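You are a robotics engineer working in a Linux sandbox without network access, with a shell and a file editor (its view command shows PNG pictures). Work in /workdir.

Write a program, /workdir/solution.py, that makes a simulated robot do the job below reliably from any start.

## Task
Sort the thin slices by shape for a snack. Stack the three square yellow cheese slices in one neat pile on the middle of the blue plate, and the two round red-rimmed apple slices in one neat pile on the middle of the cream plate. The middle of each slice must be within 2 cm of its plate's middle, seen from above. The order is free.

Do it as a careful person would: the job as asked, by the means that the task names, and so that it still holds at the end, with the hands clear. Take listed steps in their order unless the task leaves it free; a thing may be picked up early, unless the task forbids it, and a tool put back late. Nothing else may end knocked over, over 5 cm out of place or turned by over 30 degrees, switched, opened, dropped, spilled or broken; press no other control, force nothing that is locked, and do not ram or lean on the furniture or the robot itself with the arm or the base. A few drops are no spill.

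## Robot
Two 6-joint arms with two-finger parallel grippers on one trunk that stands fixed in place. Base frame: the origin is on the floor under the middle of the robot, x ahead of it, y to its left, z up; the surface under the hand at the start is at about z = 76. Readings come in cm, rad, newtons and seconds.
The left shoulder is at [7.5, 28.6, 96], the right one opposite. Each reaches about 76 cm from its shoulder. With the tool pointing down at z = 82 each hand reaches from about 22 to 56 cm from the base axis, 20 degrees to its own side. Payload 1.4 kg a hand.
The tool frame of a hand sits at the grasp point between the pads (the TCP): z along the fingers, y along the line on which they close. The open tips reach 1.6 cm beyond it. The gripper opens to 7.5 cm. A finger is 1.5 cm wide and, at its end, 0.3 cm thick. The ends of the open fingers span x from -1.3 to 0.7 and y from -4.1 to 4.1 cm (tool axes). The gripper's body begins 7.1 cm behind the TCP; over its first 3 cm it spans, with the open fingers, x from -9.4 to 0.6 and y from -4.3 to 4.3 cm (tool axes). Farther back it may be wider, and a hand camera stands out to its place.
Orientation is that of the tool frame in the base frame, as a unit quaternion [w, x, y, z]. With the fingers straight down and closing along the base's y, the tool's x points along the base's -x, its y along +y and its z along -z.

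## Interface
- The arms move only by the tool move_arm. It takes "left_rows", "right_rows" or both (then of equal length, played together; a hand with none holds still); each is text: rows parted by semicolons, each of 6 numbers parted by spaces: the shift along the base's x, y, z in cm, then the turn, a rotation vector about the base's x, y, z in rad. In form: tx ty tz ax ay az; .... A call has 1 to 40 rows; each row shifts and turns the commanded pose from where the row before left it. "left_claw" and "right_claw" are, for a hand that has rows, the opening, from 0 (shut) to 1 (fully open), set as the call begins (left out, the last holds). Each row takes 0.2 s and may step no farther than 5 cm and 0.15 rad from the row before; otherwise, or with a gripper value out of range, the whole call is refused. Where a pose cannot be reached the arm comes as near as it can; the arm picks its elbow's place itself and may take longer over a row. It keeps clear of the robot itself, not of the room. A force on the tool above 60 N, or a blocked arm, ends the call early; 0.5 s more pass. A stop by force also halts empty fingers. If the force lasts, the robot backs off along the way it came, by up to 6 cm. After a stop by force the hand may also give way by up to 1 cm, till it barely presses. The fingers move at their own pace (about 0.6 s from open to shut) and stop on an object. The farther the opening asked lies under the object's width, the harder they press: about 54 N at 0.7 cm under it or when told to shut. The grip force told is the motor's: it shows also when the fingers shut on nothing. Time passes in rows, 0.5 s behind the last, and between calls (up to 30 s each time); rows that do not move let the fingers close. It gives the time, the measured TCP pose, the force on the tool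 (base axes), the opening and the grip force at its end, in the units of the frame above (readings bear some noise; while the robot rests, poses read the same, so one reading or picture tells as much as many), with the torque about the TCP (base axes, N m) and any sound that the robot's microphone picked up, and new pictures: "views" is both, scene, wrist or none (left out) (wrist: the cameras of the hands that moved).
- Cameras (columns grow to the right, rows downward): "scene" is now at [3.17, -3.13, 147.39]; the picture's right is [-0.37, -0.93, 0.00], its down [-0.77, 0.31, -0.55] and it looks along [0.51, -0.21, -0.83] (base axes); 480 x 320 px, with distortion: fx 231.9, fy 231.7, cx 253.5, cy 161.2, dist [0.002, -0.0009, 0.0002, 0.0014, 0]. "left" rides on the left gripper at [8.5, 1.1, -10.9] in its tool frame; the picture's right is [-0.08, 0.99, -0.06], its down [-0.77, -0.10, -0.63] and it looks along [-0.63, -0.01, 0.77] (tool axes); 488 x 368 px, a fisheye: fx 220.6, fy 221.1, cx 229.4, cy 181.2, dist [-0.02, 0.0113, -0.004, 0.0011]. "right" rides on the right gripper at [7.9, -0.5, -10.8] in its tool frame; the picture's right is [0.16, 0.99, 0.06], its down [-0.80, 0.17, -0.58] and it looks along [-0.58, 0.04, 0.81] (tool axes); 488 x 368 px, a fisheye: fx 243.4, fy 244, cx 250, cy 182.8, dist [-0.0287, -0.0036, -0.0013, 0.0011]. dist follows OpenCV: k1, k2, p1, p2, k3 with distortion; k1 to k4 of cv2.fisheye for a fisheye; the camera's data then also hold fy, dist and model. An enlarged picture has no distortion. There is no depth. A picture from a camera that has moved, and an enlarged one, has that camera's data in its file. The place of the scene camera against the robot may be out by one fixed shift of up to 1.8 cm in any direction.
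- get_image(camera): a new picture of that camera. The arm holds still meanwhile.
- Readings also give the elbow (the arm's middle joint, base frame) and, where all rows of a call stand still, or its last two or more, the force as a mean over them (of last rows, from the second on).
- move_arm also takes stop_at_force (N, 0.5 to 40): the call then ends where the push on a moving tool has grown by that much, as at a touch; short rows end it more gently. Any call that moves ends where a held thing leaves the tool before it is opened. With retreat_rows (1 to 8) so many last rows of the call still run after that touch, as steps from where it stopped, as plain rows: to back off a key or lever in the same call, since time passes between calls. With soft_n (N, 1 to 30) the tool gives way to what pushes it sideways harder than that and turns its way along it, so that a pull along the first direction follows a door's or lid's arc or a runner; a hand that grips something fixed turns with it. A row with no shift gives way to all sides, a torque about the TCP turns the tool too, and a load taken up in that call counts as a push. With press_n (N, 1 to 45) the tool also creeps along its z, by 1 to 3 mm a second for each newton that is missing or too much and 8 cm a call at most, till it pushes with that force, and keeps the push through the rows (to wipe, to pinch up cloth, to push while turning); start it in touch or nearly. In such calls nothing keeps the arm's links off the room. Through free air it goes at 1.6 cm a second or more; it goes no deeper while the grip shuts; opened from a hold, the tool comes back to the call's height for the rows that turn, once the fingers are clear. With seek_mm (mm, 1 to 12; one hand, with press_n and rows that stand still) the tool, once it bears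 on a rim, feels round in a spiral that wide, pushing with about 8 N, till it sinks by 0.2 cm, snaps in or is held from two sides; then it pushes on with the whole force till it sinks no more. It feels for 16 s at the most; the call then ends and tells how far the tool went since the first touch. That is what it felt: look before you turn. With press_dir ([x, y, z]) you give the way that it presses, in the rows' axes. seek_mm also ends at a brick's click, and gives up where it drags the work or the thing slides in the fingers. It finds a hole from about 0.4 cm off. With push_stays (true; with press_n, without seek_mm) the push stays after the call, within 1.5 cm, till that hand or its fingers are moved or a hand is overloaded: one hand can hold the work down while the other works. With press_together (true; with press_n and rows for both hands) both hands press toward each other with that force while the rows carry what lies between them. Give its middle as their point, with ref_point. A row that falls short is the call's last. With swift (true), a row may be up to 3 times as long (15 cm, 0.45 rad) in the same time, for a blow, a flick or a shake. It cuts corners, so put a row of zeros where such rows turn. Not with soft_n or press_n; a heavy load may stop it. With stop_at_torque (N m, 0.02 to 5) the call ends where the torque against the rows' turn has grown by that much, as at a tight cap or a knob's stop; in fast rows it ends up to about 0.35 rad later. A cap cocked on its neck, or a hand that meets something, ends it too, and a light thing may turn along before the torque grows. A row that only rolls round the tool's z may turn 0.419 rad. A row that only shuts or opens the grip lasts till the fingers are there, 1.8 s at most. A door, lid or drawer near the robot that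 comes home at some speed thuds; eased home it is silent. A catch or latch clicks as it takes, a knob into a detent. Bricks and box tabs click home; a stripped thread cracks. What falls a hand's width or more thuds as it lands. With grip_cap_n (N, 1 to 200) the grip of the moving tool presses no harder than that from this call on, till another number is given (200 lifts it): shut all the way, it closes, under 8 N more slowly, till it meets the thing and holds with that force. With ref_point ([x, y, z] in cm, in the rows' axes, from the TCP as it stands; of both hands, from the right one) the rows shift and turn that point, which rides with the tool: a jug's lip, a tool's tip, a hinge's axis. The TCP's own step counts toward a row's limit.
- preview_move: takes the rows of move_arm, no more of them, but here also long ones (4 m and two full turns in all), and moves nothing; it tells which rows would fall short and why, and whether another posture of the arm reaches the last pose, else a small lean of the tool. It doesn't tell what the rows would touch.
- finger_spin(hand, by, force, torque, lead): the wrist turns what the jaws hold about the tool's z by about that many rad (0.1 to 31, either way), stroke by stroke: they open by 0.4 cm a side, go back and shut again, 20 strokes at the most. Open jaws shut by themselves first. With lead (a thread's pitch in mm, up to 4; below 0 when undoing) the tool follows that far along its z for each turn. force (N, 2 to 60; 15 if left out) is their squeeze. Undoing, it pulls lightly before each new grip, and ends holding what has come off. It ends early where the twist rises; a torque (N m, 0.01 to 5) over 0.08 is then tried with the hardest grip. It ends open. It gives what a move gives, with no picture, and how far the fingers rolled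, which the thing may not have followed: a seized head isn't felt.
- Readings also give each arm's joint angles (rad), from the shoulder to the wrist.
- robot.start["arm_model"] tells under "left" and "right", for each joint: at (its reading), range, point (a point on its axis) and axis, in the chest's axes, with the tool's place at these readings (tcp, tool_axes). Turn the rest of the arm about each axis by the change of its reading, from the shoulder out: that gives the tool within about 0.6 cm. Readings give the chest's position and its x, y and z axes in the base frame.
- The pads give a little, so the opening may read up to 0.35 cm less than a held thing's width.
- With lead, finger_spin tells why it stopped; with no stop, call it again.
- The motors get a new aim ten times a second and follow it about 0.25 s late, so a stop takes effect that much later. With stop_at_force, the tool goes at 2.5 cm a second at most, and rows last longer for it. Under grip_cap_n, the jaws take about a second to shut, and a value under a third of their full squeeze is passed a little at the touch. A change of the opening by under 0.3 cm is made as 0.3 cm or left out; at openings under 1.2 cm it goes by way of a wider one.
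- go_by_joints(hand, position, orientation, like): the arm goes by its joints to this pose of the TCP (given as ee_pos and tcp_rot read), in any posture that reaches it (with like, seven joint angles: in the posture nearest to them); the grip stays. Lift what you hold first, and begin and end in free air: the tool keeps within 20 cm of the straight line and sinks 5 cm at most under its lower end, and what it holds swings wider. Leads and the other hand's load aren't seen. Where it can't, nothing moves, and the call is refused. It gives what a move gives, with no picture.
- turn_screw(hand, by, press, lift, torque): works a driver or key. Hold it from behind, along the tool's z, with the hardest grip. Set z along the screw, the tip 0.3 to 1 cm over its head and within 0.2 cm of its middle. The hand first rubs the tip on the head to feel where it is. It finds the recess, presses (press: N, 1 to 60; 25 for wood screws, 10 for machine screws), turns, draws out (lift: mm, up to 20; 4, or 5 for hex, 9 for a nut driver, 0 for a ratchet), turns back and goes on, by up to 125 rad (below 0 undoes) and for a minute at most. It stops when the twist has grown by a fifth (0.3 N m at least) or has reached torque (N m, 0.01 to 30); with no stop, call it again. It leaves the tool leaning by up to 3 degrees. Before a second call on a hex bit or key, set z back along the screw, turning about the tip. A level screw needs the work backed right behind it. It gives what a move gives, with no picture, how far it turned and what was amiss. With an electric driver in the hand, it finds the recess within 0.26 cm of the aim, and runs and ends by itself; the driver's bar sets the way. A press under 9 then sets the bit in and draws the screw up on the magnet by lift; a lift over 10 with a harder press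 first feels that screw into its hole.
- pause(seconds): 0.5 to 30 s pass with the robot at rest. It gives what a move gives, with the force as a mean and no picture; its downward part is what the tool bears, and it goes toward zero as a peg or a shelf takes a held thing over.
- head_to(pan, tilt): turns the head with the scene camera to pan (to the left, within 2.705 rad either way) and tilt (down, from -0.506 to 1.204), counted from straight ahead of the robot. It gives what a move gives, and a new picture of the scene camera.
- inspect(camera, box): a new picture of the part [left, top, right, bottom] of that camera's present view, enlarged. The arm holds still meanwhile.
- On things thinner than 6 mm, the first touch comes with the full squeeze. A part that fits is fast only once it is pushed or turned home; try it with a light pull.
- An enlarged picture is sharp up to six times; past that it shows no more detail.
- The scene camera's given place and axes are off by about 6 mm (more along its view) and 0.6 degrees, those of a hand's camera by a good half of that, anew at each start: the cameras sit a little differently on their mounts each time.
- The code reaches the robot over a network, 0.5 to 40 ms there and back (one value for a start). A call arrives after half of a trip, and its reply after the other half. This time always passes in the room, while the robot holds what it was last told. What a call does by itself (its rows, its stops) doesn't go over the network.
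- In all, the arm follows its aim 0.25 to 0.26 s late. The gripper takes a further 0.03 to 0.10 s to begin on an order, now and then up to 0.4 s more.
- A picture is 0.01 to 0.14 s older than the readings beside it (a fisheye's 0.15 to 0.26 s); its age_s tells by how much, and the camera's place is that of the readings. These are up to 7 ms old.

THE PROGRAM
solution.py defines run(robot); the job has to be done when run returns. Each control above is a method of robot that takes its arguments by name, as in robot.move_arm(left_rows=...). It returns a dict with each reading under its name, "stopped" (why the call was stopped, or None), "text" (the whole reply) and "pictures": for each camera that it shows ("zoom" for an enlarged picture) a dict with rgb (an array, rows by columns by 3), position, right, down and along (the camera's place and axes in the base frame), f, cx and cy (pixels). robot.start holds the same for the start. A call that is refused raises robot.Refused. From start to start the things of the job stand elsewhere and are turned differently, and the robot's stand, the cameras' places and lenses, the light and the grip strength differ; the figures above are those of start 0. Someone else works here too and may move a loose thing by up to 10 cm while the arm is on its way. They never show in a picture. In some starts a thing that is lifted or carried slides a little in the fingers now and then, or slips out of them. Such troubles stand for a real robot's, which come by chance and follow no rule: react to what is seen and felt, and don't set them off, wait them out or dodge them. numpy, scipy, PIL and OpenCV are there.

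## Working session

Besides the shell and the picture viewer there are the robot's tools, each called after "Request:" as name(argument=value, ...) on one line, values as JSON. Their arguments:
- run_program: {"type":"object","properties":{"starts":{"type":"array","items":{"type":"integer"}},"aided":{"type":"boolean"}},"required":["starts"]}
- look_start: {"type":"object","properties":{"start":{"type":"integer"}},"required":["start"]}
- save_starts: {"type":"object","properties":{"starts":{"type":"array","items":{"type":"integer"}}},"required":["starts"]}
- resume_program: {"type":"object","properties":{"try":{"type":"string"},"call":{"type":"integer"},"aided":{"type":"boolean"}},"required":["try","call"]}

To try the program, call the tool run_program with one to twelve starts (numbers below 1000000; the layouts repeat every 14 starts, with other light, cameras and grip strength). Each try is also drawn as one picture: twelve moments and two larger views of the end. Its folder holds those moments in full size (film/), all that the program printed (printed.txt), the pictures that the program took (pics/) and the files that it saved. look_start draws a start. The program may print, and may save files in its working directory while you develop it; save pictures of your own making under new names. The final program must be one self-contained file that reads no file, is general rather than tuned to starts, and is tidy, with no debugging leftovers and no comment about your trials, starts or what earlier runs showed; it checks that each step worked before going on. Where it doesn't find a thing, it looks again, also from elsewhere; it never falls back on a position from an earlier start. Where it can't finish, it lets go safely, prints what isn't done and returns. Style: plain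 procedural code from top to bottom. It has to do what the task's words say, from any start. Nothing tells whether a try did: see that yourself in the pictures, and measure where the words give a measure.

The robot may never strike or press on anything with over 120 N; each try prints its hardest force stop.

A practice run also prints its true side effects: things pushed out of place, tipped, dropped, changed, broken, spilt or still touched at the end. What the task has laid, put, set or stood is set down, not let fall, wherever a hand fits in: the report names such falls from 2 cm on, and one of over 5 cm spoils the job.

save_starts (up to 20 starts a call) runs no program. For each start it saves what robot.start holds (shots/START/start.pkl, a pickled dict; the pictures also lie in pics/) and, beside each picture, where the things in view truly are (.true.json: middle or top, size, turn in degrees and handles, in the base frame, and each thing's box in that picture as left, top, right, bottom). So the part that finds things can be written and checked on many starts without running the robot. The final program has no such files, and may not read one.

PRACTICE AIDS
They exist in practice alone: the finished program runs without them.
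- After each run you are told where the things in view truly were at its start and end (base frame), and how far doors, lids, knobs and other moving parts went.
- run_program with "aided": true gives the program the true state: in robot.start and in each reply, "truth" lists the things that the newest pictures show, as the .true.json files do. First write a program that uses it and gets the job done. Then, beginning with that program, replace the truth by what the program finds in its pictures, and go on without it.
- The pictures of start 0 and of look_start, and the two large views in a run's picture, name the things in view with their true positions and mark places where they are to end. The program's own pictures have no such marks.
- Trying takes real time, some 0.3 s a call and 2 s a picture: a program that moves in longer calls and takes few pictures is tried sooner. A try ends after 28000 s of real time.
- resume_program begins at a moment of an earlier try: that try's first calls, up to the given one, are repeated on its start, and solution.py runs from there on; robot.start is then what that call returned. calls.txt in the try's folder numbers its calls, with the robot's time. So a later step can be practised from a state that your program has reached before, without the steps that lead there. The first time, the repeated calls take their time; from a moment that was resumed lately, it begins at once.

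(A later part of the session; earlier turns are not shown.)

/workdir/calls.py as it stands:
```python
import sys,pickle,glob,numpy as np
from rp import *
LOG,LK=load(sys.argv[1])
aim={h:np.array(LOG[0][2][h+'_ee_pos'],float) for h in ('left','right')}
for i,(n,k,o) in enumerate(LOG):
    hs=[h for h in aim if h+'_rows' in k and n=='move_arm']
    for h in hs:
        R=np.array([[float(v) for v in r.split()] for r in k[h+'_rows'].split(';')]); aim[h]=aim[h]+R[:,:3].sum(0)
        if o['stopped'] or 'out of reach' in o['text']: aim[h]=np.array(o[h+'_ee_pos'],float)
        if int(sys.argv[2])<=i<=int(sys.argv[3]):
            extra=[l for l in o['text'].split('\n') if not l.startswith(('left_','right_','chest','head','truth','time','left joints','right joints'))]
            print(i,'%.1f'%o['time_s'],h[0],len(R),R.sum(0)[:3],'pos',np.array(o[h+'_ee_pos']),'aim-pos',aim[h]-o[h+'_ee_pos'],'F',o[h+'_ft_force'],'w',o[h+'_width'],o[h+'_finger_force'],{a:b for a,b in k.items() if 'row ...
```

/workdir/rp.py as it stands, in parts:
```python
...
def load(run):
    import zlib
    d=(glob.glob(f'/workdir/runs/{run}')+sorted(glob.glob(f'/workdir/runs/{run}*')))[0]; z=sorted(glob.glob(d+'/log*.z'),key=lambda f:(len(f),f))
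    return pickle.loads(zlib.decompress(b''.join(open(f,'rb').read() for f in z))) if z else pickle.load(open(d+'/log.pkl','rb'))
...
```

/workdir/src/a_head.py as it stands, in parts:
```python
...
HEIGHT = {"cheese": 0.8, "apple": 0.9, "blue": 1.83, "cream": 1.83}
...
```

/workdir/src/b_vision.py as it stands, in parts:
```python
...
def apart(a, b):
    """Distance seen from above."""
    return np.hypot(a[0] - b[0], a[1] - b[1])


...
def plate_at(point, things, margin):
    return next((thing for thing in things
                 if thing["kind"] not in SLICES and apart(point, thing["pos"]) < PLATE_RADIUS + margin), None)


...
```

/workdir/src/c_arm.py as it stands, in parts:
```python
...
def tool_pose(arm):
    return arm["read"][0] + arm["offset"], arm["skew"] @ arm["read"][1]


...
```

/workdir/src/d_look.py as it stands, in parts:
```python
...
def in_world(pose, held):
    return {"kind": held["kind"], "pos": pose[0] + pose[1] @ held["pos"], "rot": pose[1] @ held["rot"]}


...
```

View /workdir/o.png

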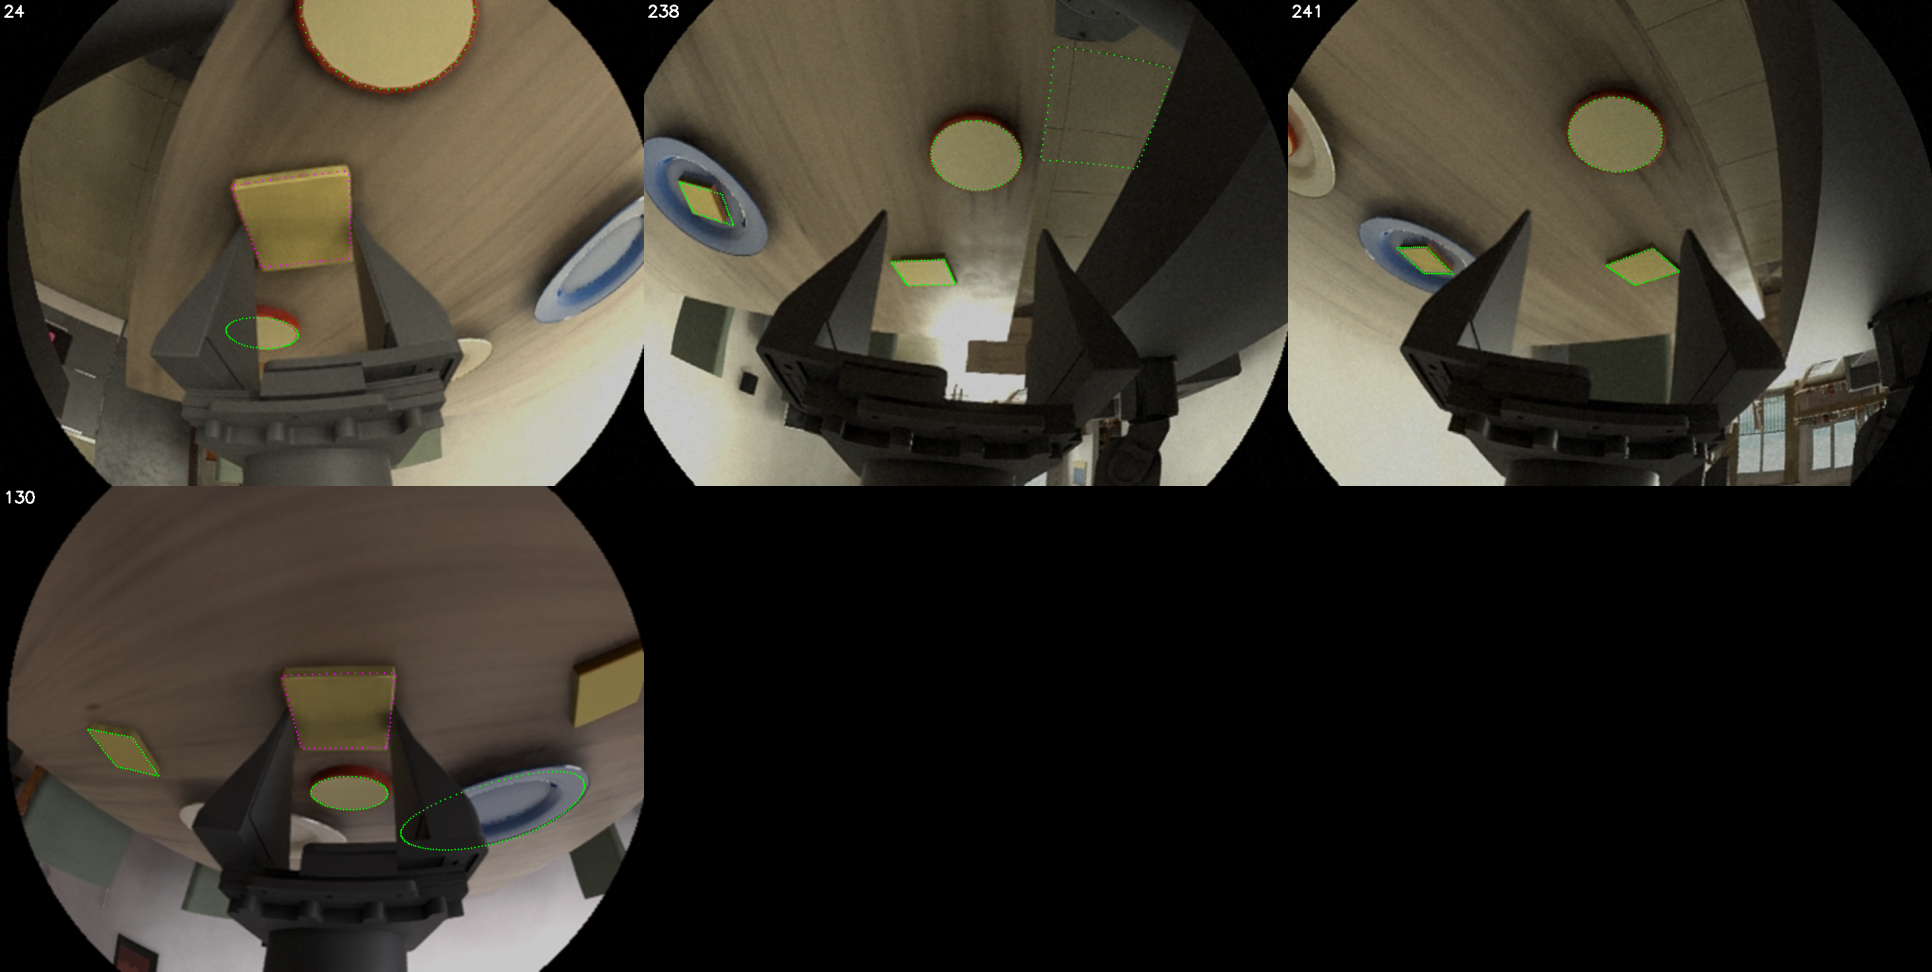

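```bash
cd /workdir && python3 calls.py 020_start14 128 135; python3 calls.py 020_start14 197 203; python3 calls.py 020_start18 22 28;  python3 calls.py 020_start18 522 532; python3 calls.py 018_start9 17 23;python3 calls.py 018_start9 137 143; python3 calls.py 018_start9 198 203
```

```text
128 204.4 l 1 [0. 0. 0.] pos [33.2  -6.3  78.36] aim-pos [-0.22  0.21 -0.5 ] F [-0.9, 1.3, 0.9] w 5.15 3.3 {'left_claw': 0.0, 'grip_cap_n': 5} 
129 205.1 l 1 [0. 0. 0.] pos [33.2  -6.3  78.36] aim-pos [-0.22  0.21 -0.5 ] F [-1.7, 2.0, 0.2] w 5.15 3.4  
130 205.8 l 1 [0. 0. 0.] pos [33.2  -6.3  78.36] aim-pos [-0.22  0.21 -0.5 ] F [-0.9, 1.8, 0.9] w 5.15 3.1 {'views': 'wrist'} 
131 208.4 l 7 [ 0.35 -0.47  2.08] pos [33.09 -6.18 78.96] aim-pos [ 0.25 -0.38  0.98] F [0.0, -0.1, -2.5] w 5.15 3.1  
132 209.5 l 3 [ 0.13 -0.07  0.64] pos [33.17 -6.29 79.57] aim-pos [ 0.3  -0.33  1.01] F [-0.5, 0.7, -2.3] w 5.15 3.5  
133 211.7 l 4 [-0.22  0.24  2.22] pos [33.09 -6.15 82.  ] aim-pos [0. 0. 0.] F [-2.3, 4.1, 0.1] w 3.4 0.1  ['stopped in row 4 (left hand): the held thing left the tool; the commanded pose is now the measured one']
134 213.7 l 1 [0. 0. 0.] pos [33.07 -6.1  82.01] aim-pos [ 0.02 -0.05 -0.01] F [0.2, 0.0, 0.3] w 7.47 0.0 {'left_claw': 1.0} 
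135 214.4 l 1 [0. 0. 0.] pos [33.07 -6.1  82.01] aim-pos [ 0.02 -0.05 -0.01] F [-0.6, 0.7, 0.4] w 7.47 0.1  
197 312.4 l 1 [0. 0. 0.] pos [32.8  -5.85 78.17] aim-pos [-0.22  0.12 -0.58] F [-2.8, 3.8, 1.5] w 5.12 6.4 {'left_claw': 0.0, 'grip_cap_n': 5} 
198 313.1 l 1 [0. 0. 0.] pos [32.8  -5.85 78.17] aim-pos [-0.22  0.12 -0.58] F [-2.5, 3.9, 1.6] w 5.12 6.2  
199 313.8 l 1 [0. 0. 0.] pos [32.8  -5.85 78.17] aim-pos [-0.22  0.12 -0.58] F [-3.1, 3.3, 0.9] w 5.12 6.6 {'views': 'wrist'} 
200 316.4 l 7 [ 0.27 -0.36  2.08] pos [32.67 -5.64 78.76] aim-pos [ 0.18 -0.45  0.91] F [0.2, -0.9, -2.4] w 5.12 6.8  
201 318.4 l 3 [ 0.06 -0.09  0.64] pos [32.76 -5.9  79.62] aim-pos [0. 0. 0.] F [-2.8, 3.3, -0.1] w 3.27 0.1  ['stopped in row 3 (left hand): the held thing left the tool; the commanded pose is now the measured one']
202 319.9 l 1 [0. 0. 0.] pos [32.76 -5.85 79.62] aim-pos [ 0.   -0.05  0.  ] F [-1.2, 1.7, -0.8] w 7.5 0.0 {'left_claw': 1.0} 
203 320.6 l 1 [0. 0. 0.] pos [32.76 -5.85 79.62] aim-pos [ 0.   -0.05  0.  ] F [-2.2, 1.7, -0.2] w 7.5 0.1  
22 38.8 l 1 [0. 0. 0.] pos [29.23  5.22 77.85] aim-pos [-0.07  0.14 -0.18] F [1.7, -1.4, 1.1] w 5.17 3.4 {'left_claw': 0.0, 'grip_cap_n': 5} 
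23 39.5 l 1 [0. 0. 0.] pos [29.23  5.22 77.85] aim-pos [-0.07  0.14 -0.18] F [2.0, -1.4, 1.0] w 5.17 3.1  
24 40.2 l 1 [0. 0. 0.] pos [29.23  5.22 77.85] aim-pos [-0.07  0.14 -0.18] F [1.6, -1.5, 0.4] w 5.17 3.5 {'views': 'wrist'} 
25 42.7 l 6 [ 0.41 -0.42  1.77] pos [29.3   5.17 78.86] aim-pos [ 0.27 -0.22  0.58] F [2.2, -2.5, -3.7] w 5.1 0.1  
26 44.0 l 2 [-0.12  0.12  0.28] pos [29.33  5.14 79.27] aim-pos [0. 0. 0.] F [-2.6, 2.1, 0.0] w 3.3 0.1  ['stopped in row 2 (left hand): the held thing left the tool; the commanded pose is now the measured one']
27 45.1 l 1 [0. 0. 0.] pos [29.3   5.11 79.28] aim-pos [ 0.03  0.03 -0.01] F [-1.1, 1.5, 0.5] w 7.48 0.0 {'left_claw': 1.0} 
28 45.9 l 1 [0. 0. 0.] pos [29.3   5.11 79.28] aim-pos [ 0.03  0.03 -0.01] F [-1.3, 1.6, 0.3] w 7.48 0.1  
522 855.5 l 2 [ 0.18 -0.05 -0.01] pos [50.14 15.22 79.69] aim-pos [-0.1  -0.16 -0.33] F [-4.6, 2.4, 1.5] w 7.5 0.0  
523 856.2 l 1 [0. 0. 0.] pos [50.14 15.22 79.67] aim-pos [-0.1  -0.16 -0.31] F [-6.0, 2.6, 0.5] w 7.5 0.0 {'views': 'wrist'} 
524 859.6 l 1 [0. 0. 0.] pos [50.34 15.25 79.6 ] aim-pos [-0.3  -0.19 -0.24] F [-4.3, 2.6, 0.4] w 5.17 2.9 {'left_claw': 0.0, 'grip_cap_n': 5} 
525 860.3 l 1 [0. 0. 0.] pos [50.34 15.25 79.61] aim-pos [-0.3  -0.19 -0.25] F [-6.2, 1.8, 0.0] w 5.17 3.1  
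526 861.1 l 1 [0. 0. 0.] pos [50.34 15.25 79.61] aim-pos [-0.3  -0.19 -0.25] F [-5.7, 1.6, 1.1] w 5.17 3.4 {'views': 'wrist'} 
527 863.8 l 6 [ 0.29 -0.08  1.87] pos [50.13 15.3  80.25] aim-pos [ 0.2  -0.32  0.98] F [-2.7, 1.7, -2.3] w 5.17 2.9  
528 864.9 l 3 [ 0.21 -0.06  0.62] pos [50.39 15.3  80.85] aim-pos [ 0.15 -0.38  1.  ] F [4.2, -1.4, -2.2] w 5.17 2.9  
529 865.9 l 2 [-0.37  0.15  0.52] pos [50.05 15.36 81.43] aim-pos [ 0.12 -0.29  0.94] F [-1.3, 0.9, -1.1] w 5.17 2.8  
530 869.3 l 25 [-16.55 -14.9    0.04] pos [40.25  6.47 81.76] aim-pos [0. 0. 0.] F [0.4, -0.6, 0.1] w 3.93 0.0  ['stopped in row 15 (left hand): the held thing left the tool; the commanded pose is now the measured one']
531 870.2 l 1 [0. 0. 0.] pos [40.27  6.51 81.74] aim-pos [-0.02 -0.04  0.02] F [0.2, -0.5, 0.2] w 7.5 0.0 {'left_claw': 1.0} 
532 870.9 l 1 [0. 0. 0.] pos [40.27  6.51 81.74] aim-pos [-0.02 -0.04  0.02] F [-0.1, 0.2, 0.0] w 7.5 0.1  
17 30.3 l 1 [0. 0. 0.] pos [33.58 26.72 78.29] aim-pos [-0.23 -0.07 -0.24] F [-1.2, 0.3, 1.8] w 5.14 3.3 {'left_claw': 0.0, 'grip_cap_n': 5} 
18 31.0 l 1 [0. 0. 0.] pos [33.58 26.72 78.29] aim-pos [-0.23 -0.07 -0.24] F [-1.1, 1.2, 2.0] w 5.14 3.3  
19 31.7 l 1 [0. 0. 0.] pos [33.58 26.72 78.29] aim-pos [-0.23 -0.07 -0.24] F [-2.1, 0.2, 1.6] w 5.14 3.6 {'views': 'wrist'} 
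20 34.1 l 6 [ 0.56 -0.08  1.65] pos [33.46 26.74 79.18] aim-pos [ 0.45 -0.17  0.52] F [-0.1, 0.1, -3.3] w 5.14 3.7  
21 35.2 l 3 [ 0.1  -0.01  0.41] pos [33.63 26.7  79.52] aim-pos [ 0.38 -0.14  0.59] F [0.0, 0.9, -2.3] w 5.14 3.6  
22 37.4 l 4 [-0.33  0.14  2.32] pos [33.4  26.85 82.15] aim-pos [0. 0. 0.] F [0.2, 0.1, 1.0] w 3.51 0.0  ['stopped in row 4 (left hand): the held thing left the tool; the commanded pose is now the measured one']
23 38.3 l 1 [0. 0. 0.] pos [33.4  26.87 82.16] aim-pos [ 0.   -0.02 -0.01] F [-0.7, -0.8, 0.5] w 7.51 0.1 {'left_claw': 1.0} 
137 203.4 l 1 [0. 0. 0.] pos [33.25 26.73 78.05] aim-pos [-0.13 -0.09 -0.15] F [-2.8, 0.2, 1.3] w 5.18 3.6  
138 204.1 l 1 [0. 0. 0.] pos [33.25 26.73 78.05] aim-pos [-0.13 -0.09 -0.15] F [-2.8, 0.5, 1.4] w 5.18 3.5 {'views': 'wrist'} 
139 206.4 l 6 [ 0.47 -0.07  1.56] pos [33.49 26.7  79.08] aim-pos [ 0.1  -0.13  0.38] F [0.5, -0.1, -2.6] w 5.18 3.5  
140 207.5 l 3 [-0.22  0.14  0.32] pos [33.5  26.69 79.41] aim-pos [-0.14  0.02  0.37] F [5.6, -1.2, -3.0] w 5.18 3.9  
141 209.0 l 5 [-0.07 -0.04  2.7 ] pos [33.12 26.77 81.94] aim-pos [ 0.18 -0.1   0.53] F [-0.2, 1.0, -2.1] w 5.18 3.7  
142 212.4 l 20 [19.42 -7.46  0.01] pos [45.35 22.05 83.  ] aim-pos [0. 0. 0.] F [4.0, -0.4, 0.0] w 3.18 0.1  ['stopped in row 12 (left hand): the held thing left the tool; the commanded pose is now the measured one']
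143 213.6 l 1 [0. 0. 0.] pos [45.36 22.11 82.98] aim-pos [-0.01 -0.06  0.02] F [-0.6, -0.2, -0.9] w 7.47 0.1 {'left_claw': 1.0} 
198 289.8 r 1 [0. 0. 0.] pos [ 40.54 -21.35  78.28] aim-pos [-0.39 -0.65 -0.05] F [-0.6, 0.3, 0.8] w 5.14 5.0  
199 290.5 r 1 [0. 0. 0.] pos [ 40.54 -21.35  78.28] aim-pos [-0.39 -0.65 -0.05] F [-0.6, 0.1, 1.1] w 5.14 5.1 {'views': 'wrist'} 
200 292.9 r 6 [0.53 0.17 1.72] pos [ 40.39 -21.39  79.13] aim-pos [ 0.29 -0.43  0.83] F [0.7, 0.3, -3.7] w 5.14 5.3  
201 294.0 r 3 [0.12 0.04 0.44] pos [ 40.75 -21.25  79.78] aim-pos [ 0.05 -0.53  0.61] F [2.9, 1.3, -2.3] w 5.14 5.1  
202 297.0 r 5 [-0.37 -0.04  2.54] pos [ 40.22 -21.4   82.2 ] aim-pos [0. 0. 0.] F [-0.1, -0.8, 0.3] w 2.66 0.0  ['stopped in row 5 (right hand): the held thing left the tool; the commanded pose is now the measured one']
203 298.1 r 1 [0. 0. 0.] pos [ 40.21 -21.35  82.22] aim-pos [ 0.01 -0.05 -0.02] F [0.1, 0.7, -0.5] w 7.47 0.1 {'right_claw': 1.0} 
```

```bash
cd /workdir && cat > /tmp/slips.py <<'EOF'
import glob,re
for f in sorted(glob.glob('/workdir/runs/01[1-9]*/printed.txt')+glob.glob('/workdir/runs/0[2-9]*/printed.txt')):
    out=[]
    for l in open(f):
        m=re.match(r' fingers (\d+) 0.0 -> ([\d.]+) ([\d.]+)',l)
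        if m and float(m[2])>4: out.append('%s%.1f'%('s' if float(m[2])<5.45 else 'L' if float(m[2])<6 else 'A',float(m[3])))
        if 'held thing left' in l: out[-1]+='!!'
    print(f.split('/')[3],' '.join(out))
EOF
python3 /tmp/slips.py; for r in 018_start9 020_start14 020_start18 018_start12 019_start14; do echo $r; grep -E "held', |^ fingers" runs/$r/printed.txt | sed -E "s/.*look ([0-9]+) .* w ([0-9.]+) ([0-9.]+N) \('held', array\((\[[^]]*\])\), array\((\[[^]]*\]).*/\1 \2 \4 \5/" | awk '/fingers/{if($3=="0.0")printf "\n"; next}{printf "%s | ",$0}' ; echo; done
```

```text
011_start0 A4.5 L8.0 s3.4 s7.7 L4.0
011_start1 A4.4 L3.6 L8.4 L3.4 s7.3 A5.2 A5.1
013_start10 A3.3 s3.1 A5.5 s4.9 L3.9 s7.6
013_start12 L9.2 A4.4 L9.1 L5.6 L7.6 L3.5 L7.2 L7.4 L3.2 L4.6 L7.2
013_start2 L6.3 A3.2 s3.1 s3.5 L3.5 s3.3
013_start6 A4.3 s6.9 A3.9 L4.5 s5.2 L5.4 A4.2 L4.5 s7.7 A5.9
014_start12 
015_start12 
016_start3 A3.3 A2.5 L3.2 L4.3 L4.0 L4.0
016_start4 s7.5 A4.3 A5.5 A6.2 s6.8 s3.6
016_start5 s4.3 s4.5 s5.0 A6.2 A5.5 A4.5 A4.1
016_start7 A6.1 L2.9 L4.6 L3.6 A6.4
017_start4 
017_start7 
018_start11 A6.6 A1.4 A2.6 s7.6 L3.2 L3.3 s5.4
018_start12 A6.3 A2.9 L2.9!! s2.9 L3.0 s4.1
018_start13 A6.0 s3.6 A4.7 L9.0 L4.7
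018_start6 A3.5 s3.6 A4.1 s7.6 L4.3 s3.1 s4.8
018_start8 s6.6 A6.8 s7.5 L6.6 s3.8
018_start9 s3.3!! L4.6 A3.7 s3.6!! s5.0!! L6.8 L8.5 s2.5 s4.3
019_start14 A2.2 A2.7 A6.6 s3.3 s4.9
019_start15 L6.4 L7.7 L6.9
019_start16 A5.7 L5.2 A3.7 A2.4 A2.5 A1.4 s6.8 s6.7 s6.2 s6.9 s2.9 s3.7 L4.4
019_start17 L4.1 A3.6 A4.2 A4.2 L6.1 A2.8 A3.0 L5.9 L3.7 s3.9 L3.6
020_start14 A2.3 A2.4 s3.4!! s5.0 s6.2!! L4.8 A6.7 A2.2 A1.1 L3.2 L4.6 s3.6
020_start15 L6.3 L3.8 L8.8 L3.2 L6.7 s5.3 L3.6 L9.5 s4.4 L3.1 s3.4 L5.7
020_start17 L3.2 A3.5 A0.8 A3.6 A1.7 L4.6 s3.9 s9.0 s5.3 L3.4 L3.1 L7.9
020_start18 s3.1!! A4.2 s4.5 L6.3 L7.7 A1.3 L3.6 L4.0 L5.2 s7.5 L3.4 s3.1!! L3.5
018_start9

19 5.14 [0.12, 0.  , 1.32] [ 0.68, -0.31] | 
45 5.99 [0.03, 0.  , 1.03] [-1.53, -0.21] | 50 5.99 [0.03, 0.  , 1.03] [-2.3 , -0.19] | 59 5.99 [0.03, 0.  , 1.03] [-1.93, -0.34] | 62 5.99 [0.03, 0.  , 1.03] [-1.62, -0.46] | 
95 6.07 [0.13, 0.  , 1.06] [-0.46, -0.05] | 100 6.07 [0.13, 0.  , 1.06] [-2.6 , -0.22] | 104 6.07 [0.13, 0.  , 1.06] [-1.13,  0.22] | 
138 5.18 [0.16, 0.  , 1.17] [-0.74, -0.06] | 

199 5.14 [0.16, 0.  , 1.17] [-0.52, -0.13] | 
237 5.74 [-0.08,  0.  ,  1.22] [-1.82, -0.87] | 242 5.74 [-0.08,  0.  ,  1.22] [0.2 , 0.69] | 246 5.74 [-0.08,  0.  ,  1.22] [-1.46, -0.63] | 
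274 5.74 [0.16, 0.  , 1.23] [-0.4 , -0.12] | 279 5.74 [0.16, 0.  , 1.23] [ 0.88, -0.44] | 284 5.74 [0.16, 0.  , 1.23] [0.1 , 0.12] | 
312 5.14 [0.22, 0.  , 1.16] [-0.22,  0.07] | 317 5.14 [0.22, 0.  , 1.16] [-0.39,  0.58] | 321 5.14 [0.22, 0.  , 1.16] [-0.22, -0.13] | 324 5.14 [0.22, 0.  , 1.16] [-0.17,  0.  ] | 
359 5.14 [0.17, 0.  , 1.33] [-0.44,  0.07] | 364 5.14 [0.17, 0.  , 1.33] [-0.08, -0.54] | 371 5.14 [0.17, 0.  , 1.33] [ 0.44, -0.02] | 
020_start14

26 6.05 [0.11, 0.  , 1.08] [-0.47,  0.26] | 31 6.05 [0.11, 0.  , 1.08] [-1.5 , -0.25] | 37 6.05 [0.11, 0.  , 1.08] [-1.01, -0.03] | 
70 6.05 [0.06, 0.  , 1.08] [-0.68,  0.11] | 

130 5.15 [0.21, 0.  , 1.34] [-0.47, -0.41] | 
158 5.15 [0.21, 0.  , 1.29] [-0.22,  0.58] | 162 5.15 [0.21, 0.  , 1.29] [-0.52,  0.01] | 167 5.15 [0.21, 0.  , 1.29] [-0.18,  0.25] | 
199 5.12 [0.01, 0.  , 1.22] [ 0.36, -0.26] | 
227 5.75 [0.32, 0.  , 1.29] [0.7 , 0.29] | 232 5.75 [0.32, 0.  , 1.29] [0.34, 0.3 ] | 239 5.75 [0.32, 0.  , 1.29] [0.65, 0.6 ] | 
266 6.05 [0.05, 0.  , 0.97] [-1.68, -0.22] | 

303 6.05 [0.21, 0.  , 1.08] [13.48, -9.57] | 308 6.05 [0.21, 0.  , 1.08] [-1.3 , -0.55] | 312 6.05 [0.21, 0.  , 1.08] [-2.09, -0.79] | 
352 6.30 [-0.06,  0.  ,  0.99] [-0.49,  0.03] | 357 6.30 [-0.06,  0.  ,  0.99] [-1.55, -1.67] | 362 6.30 [-0.06,  0.  ,  0.99] [-0.2 , -0.14] | 
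391 5.75 [0.17, 0.  , 1.41] [-0.73,  0.21] | 

424 5.75 [-0.04,  0.  ,  1.21] [-32.34,  -4.07] | 429 5.75 [-0.04,  0.  ,  1.21] [-6.44, -4.11] | 434 5.75 [-0.04,  0.  ,  1.21] [-5.97, -3.99] | 
472 5.15 [0.18, 0.  , 1.3 ] [0.11, 0.16] | 477 5.15 [0.18, 0.  , 1.3 ] [-0.21,  0.72] | 481 5.15 [0.18, 0.  , 1.3 ] [0.23, 0.02] | 
020_start18

24 5.17 [0.3 , 0.  , 1.19] [-0.39,  0.81] | 
51 6.10 [0.2 , 0.  , 1.11] [-1.66,  0.15] | 56 6.08 [0.2 , 0.  , 1.11] [-2.14, -0.32] | 61 6.08 [0.2 , 0.  , 1.11] [-2.18,  0.27] | 
94 5.17 [0.16, 0.  , 1.2 ] [ 0.12, -0.55] | 

159 5.71 [-0.01,  0.  ,  1.44] [11.13, -5.09] | 164 5.71 [-0.01,  0.  ,  1.44] [ 0.46, -1.34] | 169 5.71 [-0.01,  0.  ,  1.44] [-0.15, -0.48] | 
209 5.73 [0.17, 0.  , 1.32] [0.82, 0.67] | 214 5.73 [0.17, 0.  , 1.32] [ 1.23, -1.27] | 222 5.73 [0.17, 0.  , 1.32] [0.64, 0.73] | 
268 6.30 [0.23, 0.  , 1.08] [-0.49, -0.12] | 273 6.30 [0.23, 0.  , 1.08] [-2.06, -1.46] | 278 6.30 [0.23, 0.  , 1.08] [-0.46,  0.74] | 
312 5.75 [0.02, 0.  , 1.37] [0.45, 1.59] | 

347 5.75 [-0.02,  0.  ,  1.35] [20.49,  0.94] | 352 5.75 [0.25, 0.03, 1.72] [5.44, 0.6 ] | 356 5.75 [0.25, 0.03, 1.72] [ 4.39, -0.41] | 
395 5.74 [0.07, 0.  , 1.21] [0.75, 0.33] | 400 5.74 [0.07, 0.  , 1.21] [ 1.23, -1.32] | 404 5.74 [0.07, 0.  , 1.21] [0.69, 0.42] | 
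449 5.14 [0.02, 0.  , 1.17] [-0.25,  0.51] | 454 5.14 [0.02, 0.  , 1.17] [-0.56,  0.54] | 459 5.14 [0.02, 0.  , 1.17] [-0.23,  0.39] | 
488 5.75 [0.07, 0.  , 1.27] [0.25, 0.58] | 

526 5.17 [0.12, 0.  , 1.25] [15.7, -1.7] | 
567 5.75 [0.13, 0.  , 1.17] [1.06, 0.05] | 572 5.75 [0.13, 0.  , 1.17] [ 0.95, -1.15] | 575 5.75 [0.13, 0.  , 1.17] [0.51, 0.04] | 
018_start12

36 6.06 [0.05, 0.  , 1.14] [-2.27,  0.35] | 41 6.06 [0.05, 0.  , 1.14] [-3.21, -0.98] | 49 6.06 [0.05, 0.  , 1.14] [-2.29,  0.12] | 
77 6.03 [0.15, 0.  , 1.07] [-1.48,  0.21] | 82 6.03 [0.15, 0.  , 1.07] [-1.8 , -0.51] | 87 6.01 [0.15, 0.  , 1.07] [-1.42, -0.01] | 
121 5.74 [0.21, 0.  , 1.32] [-0.14, -0.45] | 
149 5.16 [0.37, 0.  , 1.27] [-0.2, -0.3] | 154 5.14 [0.37, 0.  , 1.27] [-0.81, -1.22] | 162 5.14 [0.37, 0.  , 1.27] [-0.65, -0.09] | 
188 5.74 [0.08, 0.  , 1.28] [ 0.02, -0.07] | 193 5.73 [0.08, 0.  , 1.28] [1.83, 0.98] | 200 5.73 [0.08, 0.  , 1.28] [ 0.59, -0.05] | 
233 5.14 [0.37, 0.  , 1.27] [-0.22,  0.31] | 238 5.14 [0.37, 0.  , 1.27] [-1.09, -0.11] | 242 5.14 [0.37, 0.  , 1.27] [-0.02,  0.48] | 
019_start14

19 6.05 [-0.12,  0.  ,  1.14] [-1.32,  0.53] | 24 6.05 [-0.12,  0.  ,  1.14] [-1.93,  0.15] | 30 6.05 [-0.12,  0.  ,  1.14] [-1.35,  0.61] | 
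68 6.05 [-0.13,  0.  ,  0.98] [-0.9 , -0.04] | 

132 6.05 [0.01, 0.  , 1.05] [-2.16,  0.35] | 137 6.05 [0.01, 0.  , 1.05] [-2.87, -0.12] | 143 6.03 [0.01, 0.  , 1.05] [-2.39, -0.27] | 
172 5.15 [0.22, 0.  , 1.05] [0.12, 0.1 ] | 177 5.15 [0.22, 0.  , 1.05] [0.82, 1.48] | 181 5.15 [0.22, 0.  , 1.05] [1.28, 0.79] | 
215 5.15 [0.06, 0.  , 1.24] [-0.39,  0.19] | 
```

```bash
cd /workdir && grep -B22 "FAIL put 115" runs/020_start15/printed.txt | cut -c1-250; echo; grep -B16 "FAIL pick 289" runs/020_start15/printed.txt | cut -c1-250; echo; grep -B16 "FAIL pick 464" runs/020_start17/printed.txt | cut -c1-250
```

```text
       bl(46.9,12.1,1.83 y0 t0 s0.86 v0.8 r27) cr(49.8,-10.9,1.83 y0 t0 s0.84 v0.9 r44) ch(38.4,18.9,2.28 y84 t25 s1.00 v1.0 r19)
PLAN 0.2s ('left', 'ch(38.4,18.9,2.28 y84 t25 s1.00 v1.0 r19)', 'cost -26.4 hd -6 pitch -10 puthd -15', array([34. ,  0. ,  0.8]))
 look 84 138s l tip [37.71 18.84  3.39] hd -6 pt 10 off -75.77 skew [0.88 6.27] w 7.49 0.0N 
       bl(46.8,12.0,1.78 y0 t0 s0.84 v0.8 r25) cr(49.7,-11.3,1.83 y0 t0 s0.88 v0.7 r43) ch(38.3,18.8,2.26 y84 t25 s0.97 v1.0 r16)
 look 86 141s l tip [37.73 18.77  3.12] hd -6 pt 11 off -75.80 skew [0.8  6.38] w 7.49 0.0N 
       cr(49.4,-10.9,1.83 y0 t0 s1.00 v0.7 r42) bl(46.8,12.0,1.91 y0 t0 s0.89 v0.8 r25) ch(38.3,18.8,2.33 y85 t25 s1.00 v1.0 r16)
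 look 91 147s l tip [37.65 18.62  1.68] hd -5 pt 10 off -75.73 skew [0.78 6.44] w 7.49 0.0N 
       cr(49.4,-10.9,1.83 y0 t0 s1.00 v0.7 r42) bl(46.9,11.9,1.81 y0 t0 s0.87 v0.8 r24) ch(38.5,18.7,2.25 y84 t23 s0.97 v1.0 r15)
 look 93 149s l tip [37.99 18.62  1.77] hd -6 pt 9 off -75.69 skew [0.75 6.46] w 7.49 0.1N 
       cr(49.6,-10.7,1.83 y0 t0 s1.00 v0.7 r42) bl(47.0,12.1,1.78 y0 t0 s0.84 v0.8 r24) ch(38.5,18.9,2.24 y85 t23 s0.97 v1.0 r15)
 look 95 152s l tip [37.9  18.74  1.78] hd -6 pt 8 off -75.68 skew [0.79 6.45] w 7.49 0.0N 
       cr(49.6,-10.6,1.83 y0 t0 s1.00 v0.7 r41) bl(46.9,12.2,1.80 y0 t0 s0.77 v0.8 r24) ch(38.6,19.0,2.20 y84 t23 s0.97 v1.0 r15)
 fingers 97 0.0 -> 5.74 8.8
 look 98 156s l tip [37.91 18.71  1.87] hd -6 pt 8 off -75.65 skew [0.84 6.42] w 5.74 8.7N ('held', array([-0.01,  0.  ,  1.28]), array([-17.5 ,  13.64]))
       cr(49.6,-10.6,1.83 y0 t0 s1.00 v0.8 r41) bl(47.2,11.9,1.58 y0 t0 s0.94 v0.5 r24)
 look 103 164s l tip [33.51  0.24  2.79] hd -15 pt -10 off -77.83 skew [1.56 7.34] w 5.74 8.8N ('held', array([-0.01,  0.  ,  1.28]), array([0.12, 0.47]))
       ch(23.5,2.6,0.80 y171 t0 s1.00 v0.5 r19) ch(30.5,-22.2,0.80 y64 t0 s0.91 v1.0 r30)
 look 107 170s l tip [33.21  0.28  1.71] hd -15 pt -10 off -77.80 skew [1.47 7.51] w 5.74 8.6N ('held', array([-0.01,  0.  ,  1.28]), array([0.07, 0.27]))
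       ch(23.6,2.6,0.80 y171 t0 s1.00 v0.5 r18) ch(30.6,-22.2,0.80 y65 t0 s0.94 v1.0 r29)
 fingers 111 1.0 -> 7.49 0.0
 look 115 181s l tip [33.32  0.45  6.43] hd -15 pt -9 off -77.76 skew [2.24 5.94] w 7.49 0.0N 
       ch(23.5,2.5,0.80 y171 t0 s1.00 v0.6 r22) ch(30.9,-22.0,0.80 y61 t0 s0.91 v1.0 r31)
FAIL put 115

       bl(47.1,11.2,1.81 y0 t0 s0.66 v0.9 r25) ch(46.3,11.1,1.85 y75 t0 s1.00 v1.0 r24) ap(49.0,-11.4,2.20 y0 t0 s0.95 v0.7 r38) ch(36.4,6.5,2.78 y116 t27 s1.00 v0.9 r20)
PLAN 0.2s ('left', 'ch(36.4,6.5,2.78 y116 t27 s1.00 v0.9 r20)', 'cost -26.8 hd -66 pitch 0 puthd -60', array([34. ,  0. ,  0.8]))
 look 267 423s l tip [36.39  7.22  3.85] hd -66 pt -4 off -75.38 skew [5.41 4.68] w 7.46 0.1N 
       bl(46.7,10.9,1.79 y0 t0 s0.74 v0.9 r23) ch(46.1,10.8,1.63 y76 t0 s1.00 v1.0 r22) ch(36.2,6.2,2.68 y117 t29 s1.00 v1.0 r16)
 look 269 426s l tip [36.13  6.98  3.6 ] hd -65 pt -5 off -75.49 skew [4.96 4.59] w 7.46 0.1N 
       bl(46.1,10.5,1.97 y0 t0 s0.88 v0.9 r22) ch(46.0,10.6,1.38 y76 t0 s1.00 v1.0 r23) ch(36.0,6.0,2.42 y117 t29 s1.00 v1.0 r16)
 look 272 430s l tip [36.05  6.72  3.24] hd -65 pt -4 off -75.56 skew [4.67 4.42] w 7.46 0.2N 
       bl(46.1,10.4,1.91 y0 t0 s0.90 v0.9 r22) ch(46.0,10.6,1.30 y76 t0 s1.00 v1.0 r23) ch(36.0,5.9,2.26 y117 t30 s1.00 v1.0 r16)
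 look 279 437s l tip [35.98  6.74  2.15] hd -65 pt -4 off -75.54 skew [4.95 4.18] w 7.46 0.1N 
       bl(46.3,10.5,1.81 y0 t0 s0.84 v0.9 r22) ch(46.1,10.7,1.31 y76 t0 s1.00 v1.0 r22) ch(36.1,5.9,2.24 y118 t30 s1.00 v1.0 r15)
 look 282 441s l tip [36.01  6.8   2.21] hd -65 pt -4 off -75.54 skew [5.03 4.13] w 7.46 0.1N 
       bl(46.4,10.5,1.83 y0 t0 s0.82 v0.9 r22) ch(46.2,10.7,1.33 y76 t0 s1.00 v1.0 r22) ch(36.1,6.0,2.25 y118 t31 s1.00 v1.0 r15)
 look 286 445s l tip [36.06  6.84  2.18] hd -65 pt -4 off -75.54 skew [5.09 4.08] w 7.46 0.0N 
       bl(46.4,10.6,1.84 y0 t0 s0.84 v0.9 r22) ch(46.2,10.8,1.35 y76 t0 s1.00 v1.0 r22) ch(36.2,6.0,2.25 y118 t31 s1.00 v1.0 r15)
 look 289 449s l tip [36.06  6.84  2.18] hd -65 pt -4 off -75.55 skew [5.13 4.06] w 7.46 0.1N 
       bl(46.4,10.6,1.83 y0 t0 s0.85 v0.9 r22) ch(46.2,10.8,1.37 y76 t0 s1.00 v1.0 r22) ch(36.2,6.0,2.25 y118 t31 s1.00 v1.0 r15)
FAIL pick 289

 fingers 432 1.0 -> 7.49 0.1
SURVEY 438 cr(49.5,-9.4,1.83 y0 t0 s1.00 v1.0 r83) bl(50.5,14.2,1.83 y0 t0 s0.93 v1.0 r84) ap(49.8,-9.6,2.20 y0 t0 s1.00 v1.0 r84) ch(50.2,14.3,2.20 y31 t0 s1.00 v1.0 r83) ch(41.9,6.4,2.20 y34 t24 s0.91 v1.0 r78)
PLAN 0.3s ('right', 'ch(41.9,6.4,2.20 y34 t24 s0.91 v1.0 r78)', 'cost -26.4 hd 36 pitch 5 puthd 45', array([34. ,  0. ,  0.8]))
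 look 441 691s r tip [41.91  6.04  9.36] hd 35 pt 29 off -75.47 skew [-1.32  1.99] w 7.46 0.1N 
       cr(49.0,-7.7,1.79 y0 t0 s1.00 v0.5 r23) ap(49.3,-8.2,2.20 y0 t0 s1.00 v0.6 r23) ch(52.1,17.3,2.20 y27 t0 s1.00 v1.0 r29) ch(41.7,8.5,3.20 y29 t26 s0.98 v1.0 r20)
PLAN 0.2s ('right', 'ch(41.7,8.5,3.20 y29 t26 s0.98 v1.0 r20)', 'cost -26.4 hd 30 pitch 5 puthd 30', array([34. ,  0. ,  0.8]))
 look 448 699s r tip [41.44  8.34  3.69] hd 29 pt 31 off -75.64 skew [-1.56  1.91] w 7.46 0.0N 
       cr(48.5,-8.1,1.88 y0 t0 s1.00 v0.5 r22) ch(41.7,8.4,2.88 y28 t27 s0.98 v1.0 r16) ch(50.5,15.6,3.19 y27 t0 s1.00 v1.0 r26) ap(49.0,-8.4,2.20 y0 t0 s1.00 v0.5 r23)
 look 452 704s r tip [41.42  8.27  2.19] hd 29 pt 32 off -75.57 skew [-1.91  1.83] w 7.46 0.0N 
       cr(49.3,-8.3,1.74 y0 t0 s1.00 v0.5 r22) ch(50.8,15.6,3.16 y27 t0 s1.00 v1.0 r26) ch(41.8,8.2,3.12 y27 t32 s0.89 v1.0 r15)
 look 456 709s r tip [41.63  8.05  2.13] hd 28 pt 37 off -75.66 skew [-1.97  1.89] w 7.46 0.0N 
       cr(49.0,-8.2,1.91 y0 t0 s0.98 v0.5 r22) ch(41.8,8.5,3.03 y29 t28 s0.89 v1.0 r15) ch(55.9,19.6,2.20 y115 t0 s0.97 v1.0 r28) ap(50.3,-9.0,2.20 y0 t0 s0.94 v0.5 r22)
 look 461 715s r tip [41.6   8.33  2.39] hd 30 pt 32 off -75.58 skew [-2.29  1.83] w 7.46 0.0N 
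       cr(49.9,-8.4,1.74 y0 t0 s1.00 v0.5 r23) ch(50.8,15.4,3.22 y27 t0 s1.00 v1.0 r26) ch(41.9,8.1,3.20 y27 t33 s0.89 v1.0 r15)
 look 464 719s r tip [41.79  7.97  2.29] hd 28 pt 37 off -75.67 skew [-2.28  1.91] w 7.46 0.1N 
       cr(49.2,-8.1,1.92 y0 t0 s1.00 v0.5 r22) ch(41.8,8.4,3.08 y28 t29 s0.98 v1.0 r15) ap(50.6,-8.9,2.20 y0 t0 s0.94 v0.5 r23) ch(55.4,19.4,2.20 y116 t0 s0.95 v1.0 r28)
FAIL pick 464
```

```bash
cd /workdir && cat rp.py && cat > /tmp/hz.py <<'EOF'
import sys; sys.path.insert(0,'/workdir')
from rp import *
import os
for d in sorted(glob.glob('/workdir/runs/01[689]_*')+glob.glob('/workdir/runs/02*')):
    if not glob.glob(d+'/log*.z'): continue
    LOG,LK=load(os.path.basename(d))
    table=min(t['foot_top_z'][0] for t in LOG[0][2]['truth'])
    out=[]
    for i,L in enumerate(LK):
        a=L['after']
        if a['held'] and i+1<len(LK) and not LK[i+1]['after']['held'] and LK[i-1]['after']['held']:
            h=in_world(tool_pose(a),a['held'])
            tr=[t for t in LOG[L['n']][2]['truth'] if h['kind'] in t['name'] and apart(t['centre'],h['pos'])<4]
            if not tr: continue
            z=max(t['centre'][2] for t in tr)+HEIGHT[h['kind']]/2-table
            pl=plate_at(h['pos'],L['out'],0)
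            out.append('%s%d:%+.2f'%('P' if pl else 'TABLE',L['n'],z-h['pos'][2]))
    print(os.path.basename(d),' '.join(out),flush=True)
EOF
python3 /tmp/hz.py
```

```text
from lib import *
import copy,sys
def load(run):
    import zlib
    d=(glob.glob(f'/workdir/runs/{run}')+sorted(glob.glob(f'/workdir/runs/{run}*')))[0]; z=sorted(glob.glob(d+'/log*.z'),key=lambda f:(len(f),f))
    return pickle.loads(zlib.decompress(b''.join(open(f,'rb').read() for f in z))) if z else pickle.load(open(d+'/log.pkl','rb'))
def replay(LOG,L):
    reply=LOG[L['n']][2]
    class R:
        def move_arm(s,**k): return reply
        def get_image(s,**k): return reply
    arm=copy.deepcopy(L['before']); arm['robot']=R()
    out=look(arm,copy.deepcopy(L['known']))
    return arm,out,hand_camera(arm,reply['pictures'][arm['hand']])
def pic(LOG,L,redo=False,k=2,crop=None):
    if redo: arm,out,cam=replay(LOG,L)
    else: arm,out=L['after'],L['out']; cam=hand_camera(arm,LOG[L['n']][2]['pictures'][arm['hand']])
    im=cv2.resize(np.clip(cam['rgb'][:,:,::-1]*(200/np.percentile(cam['rgb'],99)),0,255).astype(np.uint8),None,fx=k,fy=k,interpolation=cv2.INTER_CUBIC)
    draw(cam,[t for t in out if t['fresh']],k,(0,255,0),im); 
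    p,R=tool_pose(arm); h=arm['held']
    if h: draw(cam,[dict(kind=h['kind'],pos=p+R@h['pos'],rot=R@h['rot'])],k,(255,0,255),im)
    if crop: im=im[crop[1]*k:crop[3]*k,crop[0]*k:crop[2]*k].copy()
    cv2.putText(im,str(L['n']),(5,25),0,.8,(255,255,255),2)
    return im
def sheet(ims,c=2,name='o.png'):
    ims=ims+[ims[0]*0]*(-len(ims)%c); cv2.imwrite(name,np.vstack([np.hstack(ims[i:i+c]) for i in range(0,len(ims),c)]))
if __name__=='__main__':
    LOG,LK=load(sys.argv[1]); ns=[int(a) for a in sys.argv[2:] if a.isdigit()]
    sheet([pic(LOG,L,'redo' in sys.argv,2,None if 'full' in sys.argv else (70,20,430,290)) for L in LK if L['n'] in ns],2 if 'full' in sys.argv or len(ns)<5 else 3)
016_start3 P33:+0.12 P86:+0.06 P132:-0.16 P185:+0.13 TABLE232:+2.13 P268:+0.11
016_start4 P28:+0.33 P68:+0.14 TABLE125:+0.37 P167:+0.35 P232:-0.11 P282:+0.37
016_start5 P45:+0.12 P87:+0.13 P207:-0.24 TABLE283:+0.31 P344:+0.03 TABLE396:+0.21 P499:+0.06
016_start7 P32:+0.26 P95:+0.03 P150:+0.24 P204:-0.19 P290:+0.15
018_start11 P30:+0.07 TABLE72:+0.35 P108:+0.06 P144:+0.14 P182:+0.07 TABLE224:-0.59 P272:+0.10
018_start12 P49:+0.19 P87:-0.34 P162:+0.10 P200:-0.46 P242:+0.13
018_start13 P34:+0.13 P77:+0.13 P118:+0.12 P164:+0.13 P201:-0.10
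018_start6 P52:+0.10 P92:-0.00 P136:+0.07 TABLE177:-0.06 P218:+0.21 TABLE262:+0.54 P306:-0.28
018_start8 P27:+0.21 P69:+0.27 P114:+0.13 P154:+0.04 P195:+0.22
018_start9 P62:-0.00 P104:-0.07 P246:+0.08 TABLE284:+0.34 P324:+0.04 P371:-0.01
019_start14 P30:-0.01 P143:-0.01 P181:+0.02
019_start15 P31:+0.32 P106:+0.20
019_start16 P35:+0.04 TABLE121:+0.15 TABLE177:+0.00 P230:+0.06 P267:+0.02 TABLE349:+0.36 P403:+0.04 P487:+0.04 TABLE525:+0.38 P562:+0.18
019_start17 P32:+0.07 TABLE118:+0.48 P172:+0.12 P220:+0.01 TABLE320:+0.14 P373:+0.01 TABLE985:+0.06 P1032:+0.21
020_start14 P37:+0.06 P167:-0.06 P239:+0.20 TABLE312:-0.59 P362:+0.03 TABLE434:+0.08 P481:+0.23
020_start15 P33:+0.12 TABLE107:+2.60 P156:+0.17 P194:+0.10 TABLE340:-0.38 P396:-0.02 TABLE470:-0.17 TABLE569:+0.10 P617:+0.13
020_start17 P31:+0.19 TABLE122:+0.07 P180:+0.10 P224:+0.20 TABLE298:-0.10 P350:+0.25 TABLE392:-0.22 TABLE528:+0.20 P578:+0.34
020_start18 P61:+0.15 TABLE169:-0.29 P222:+0.21 P278:+0.21 TABLE356:+0.13 P404:+0.20 TABLE459:+0.09 P575:+0.10
```

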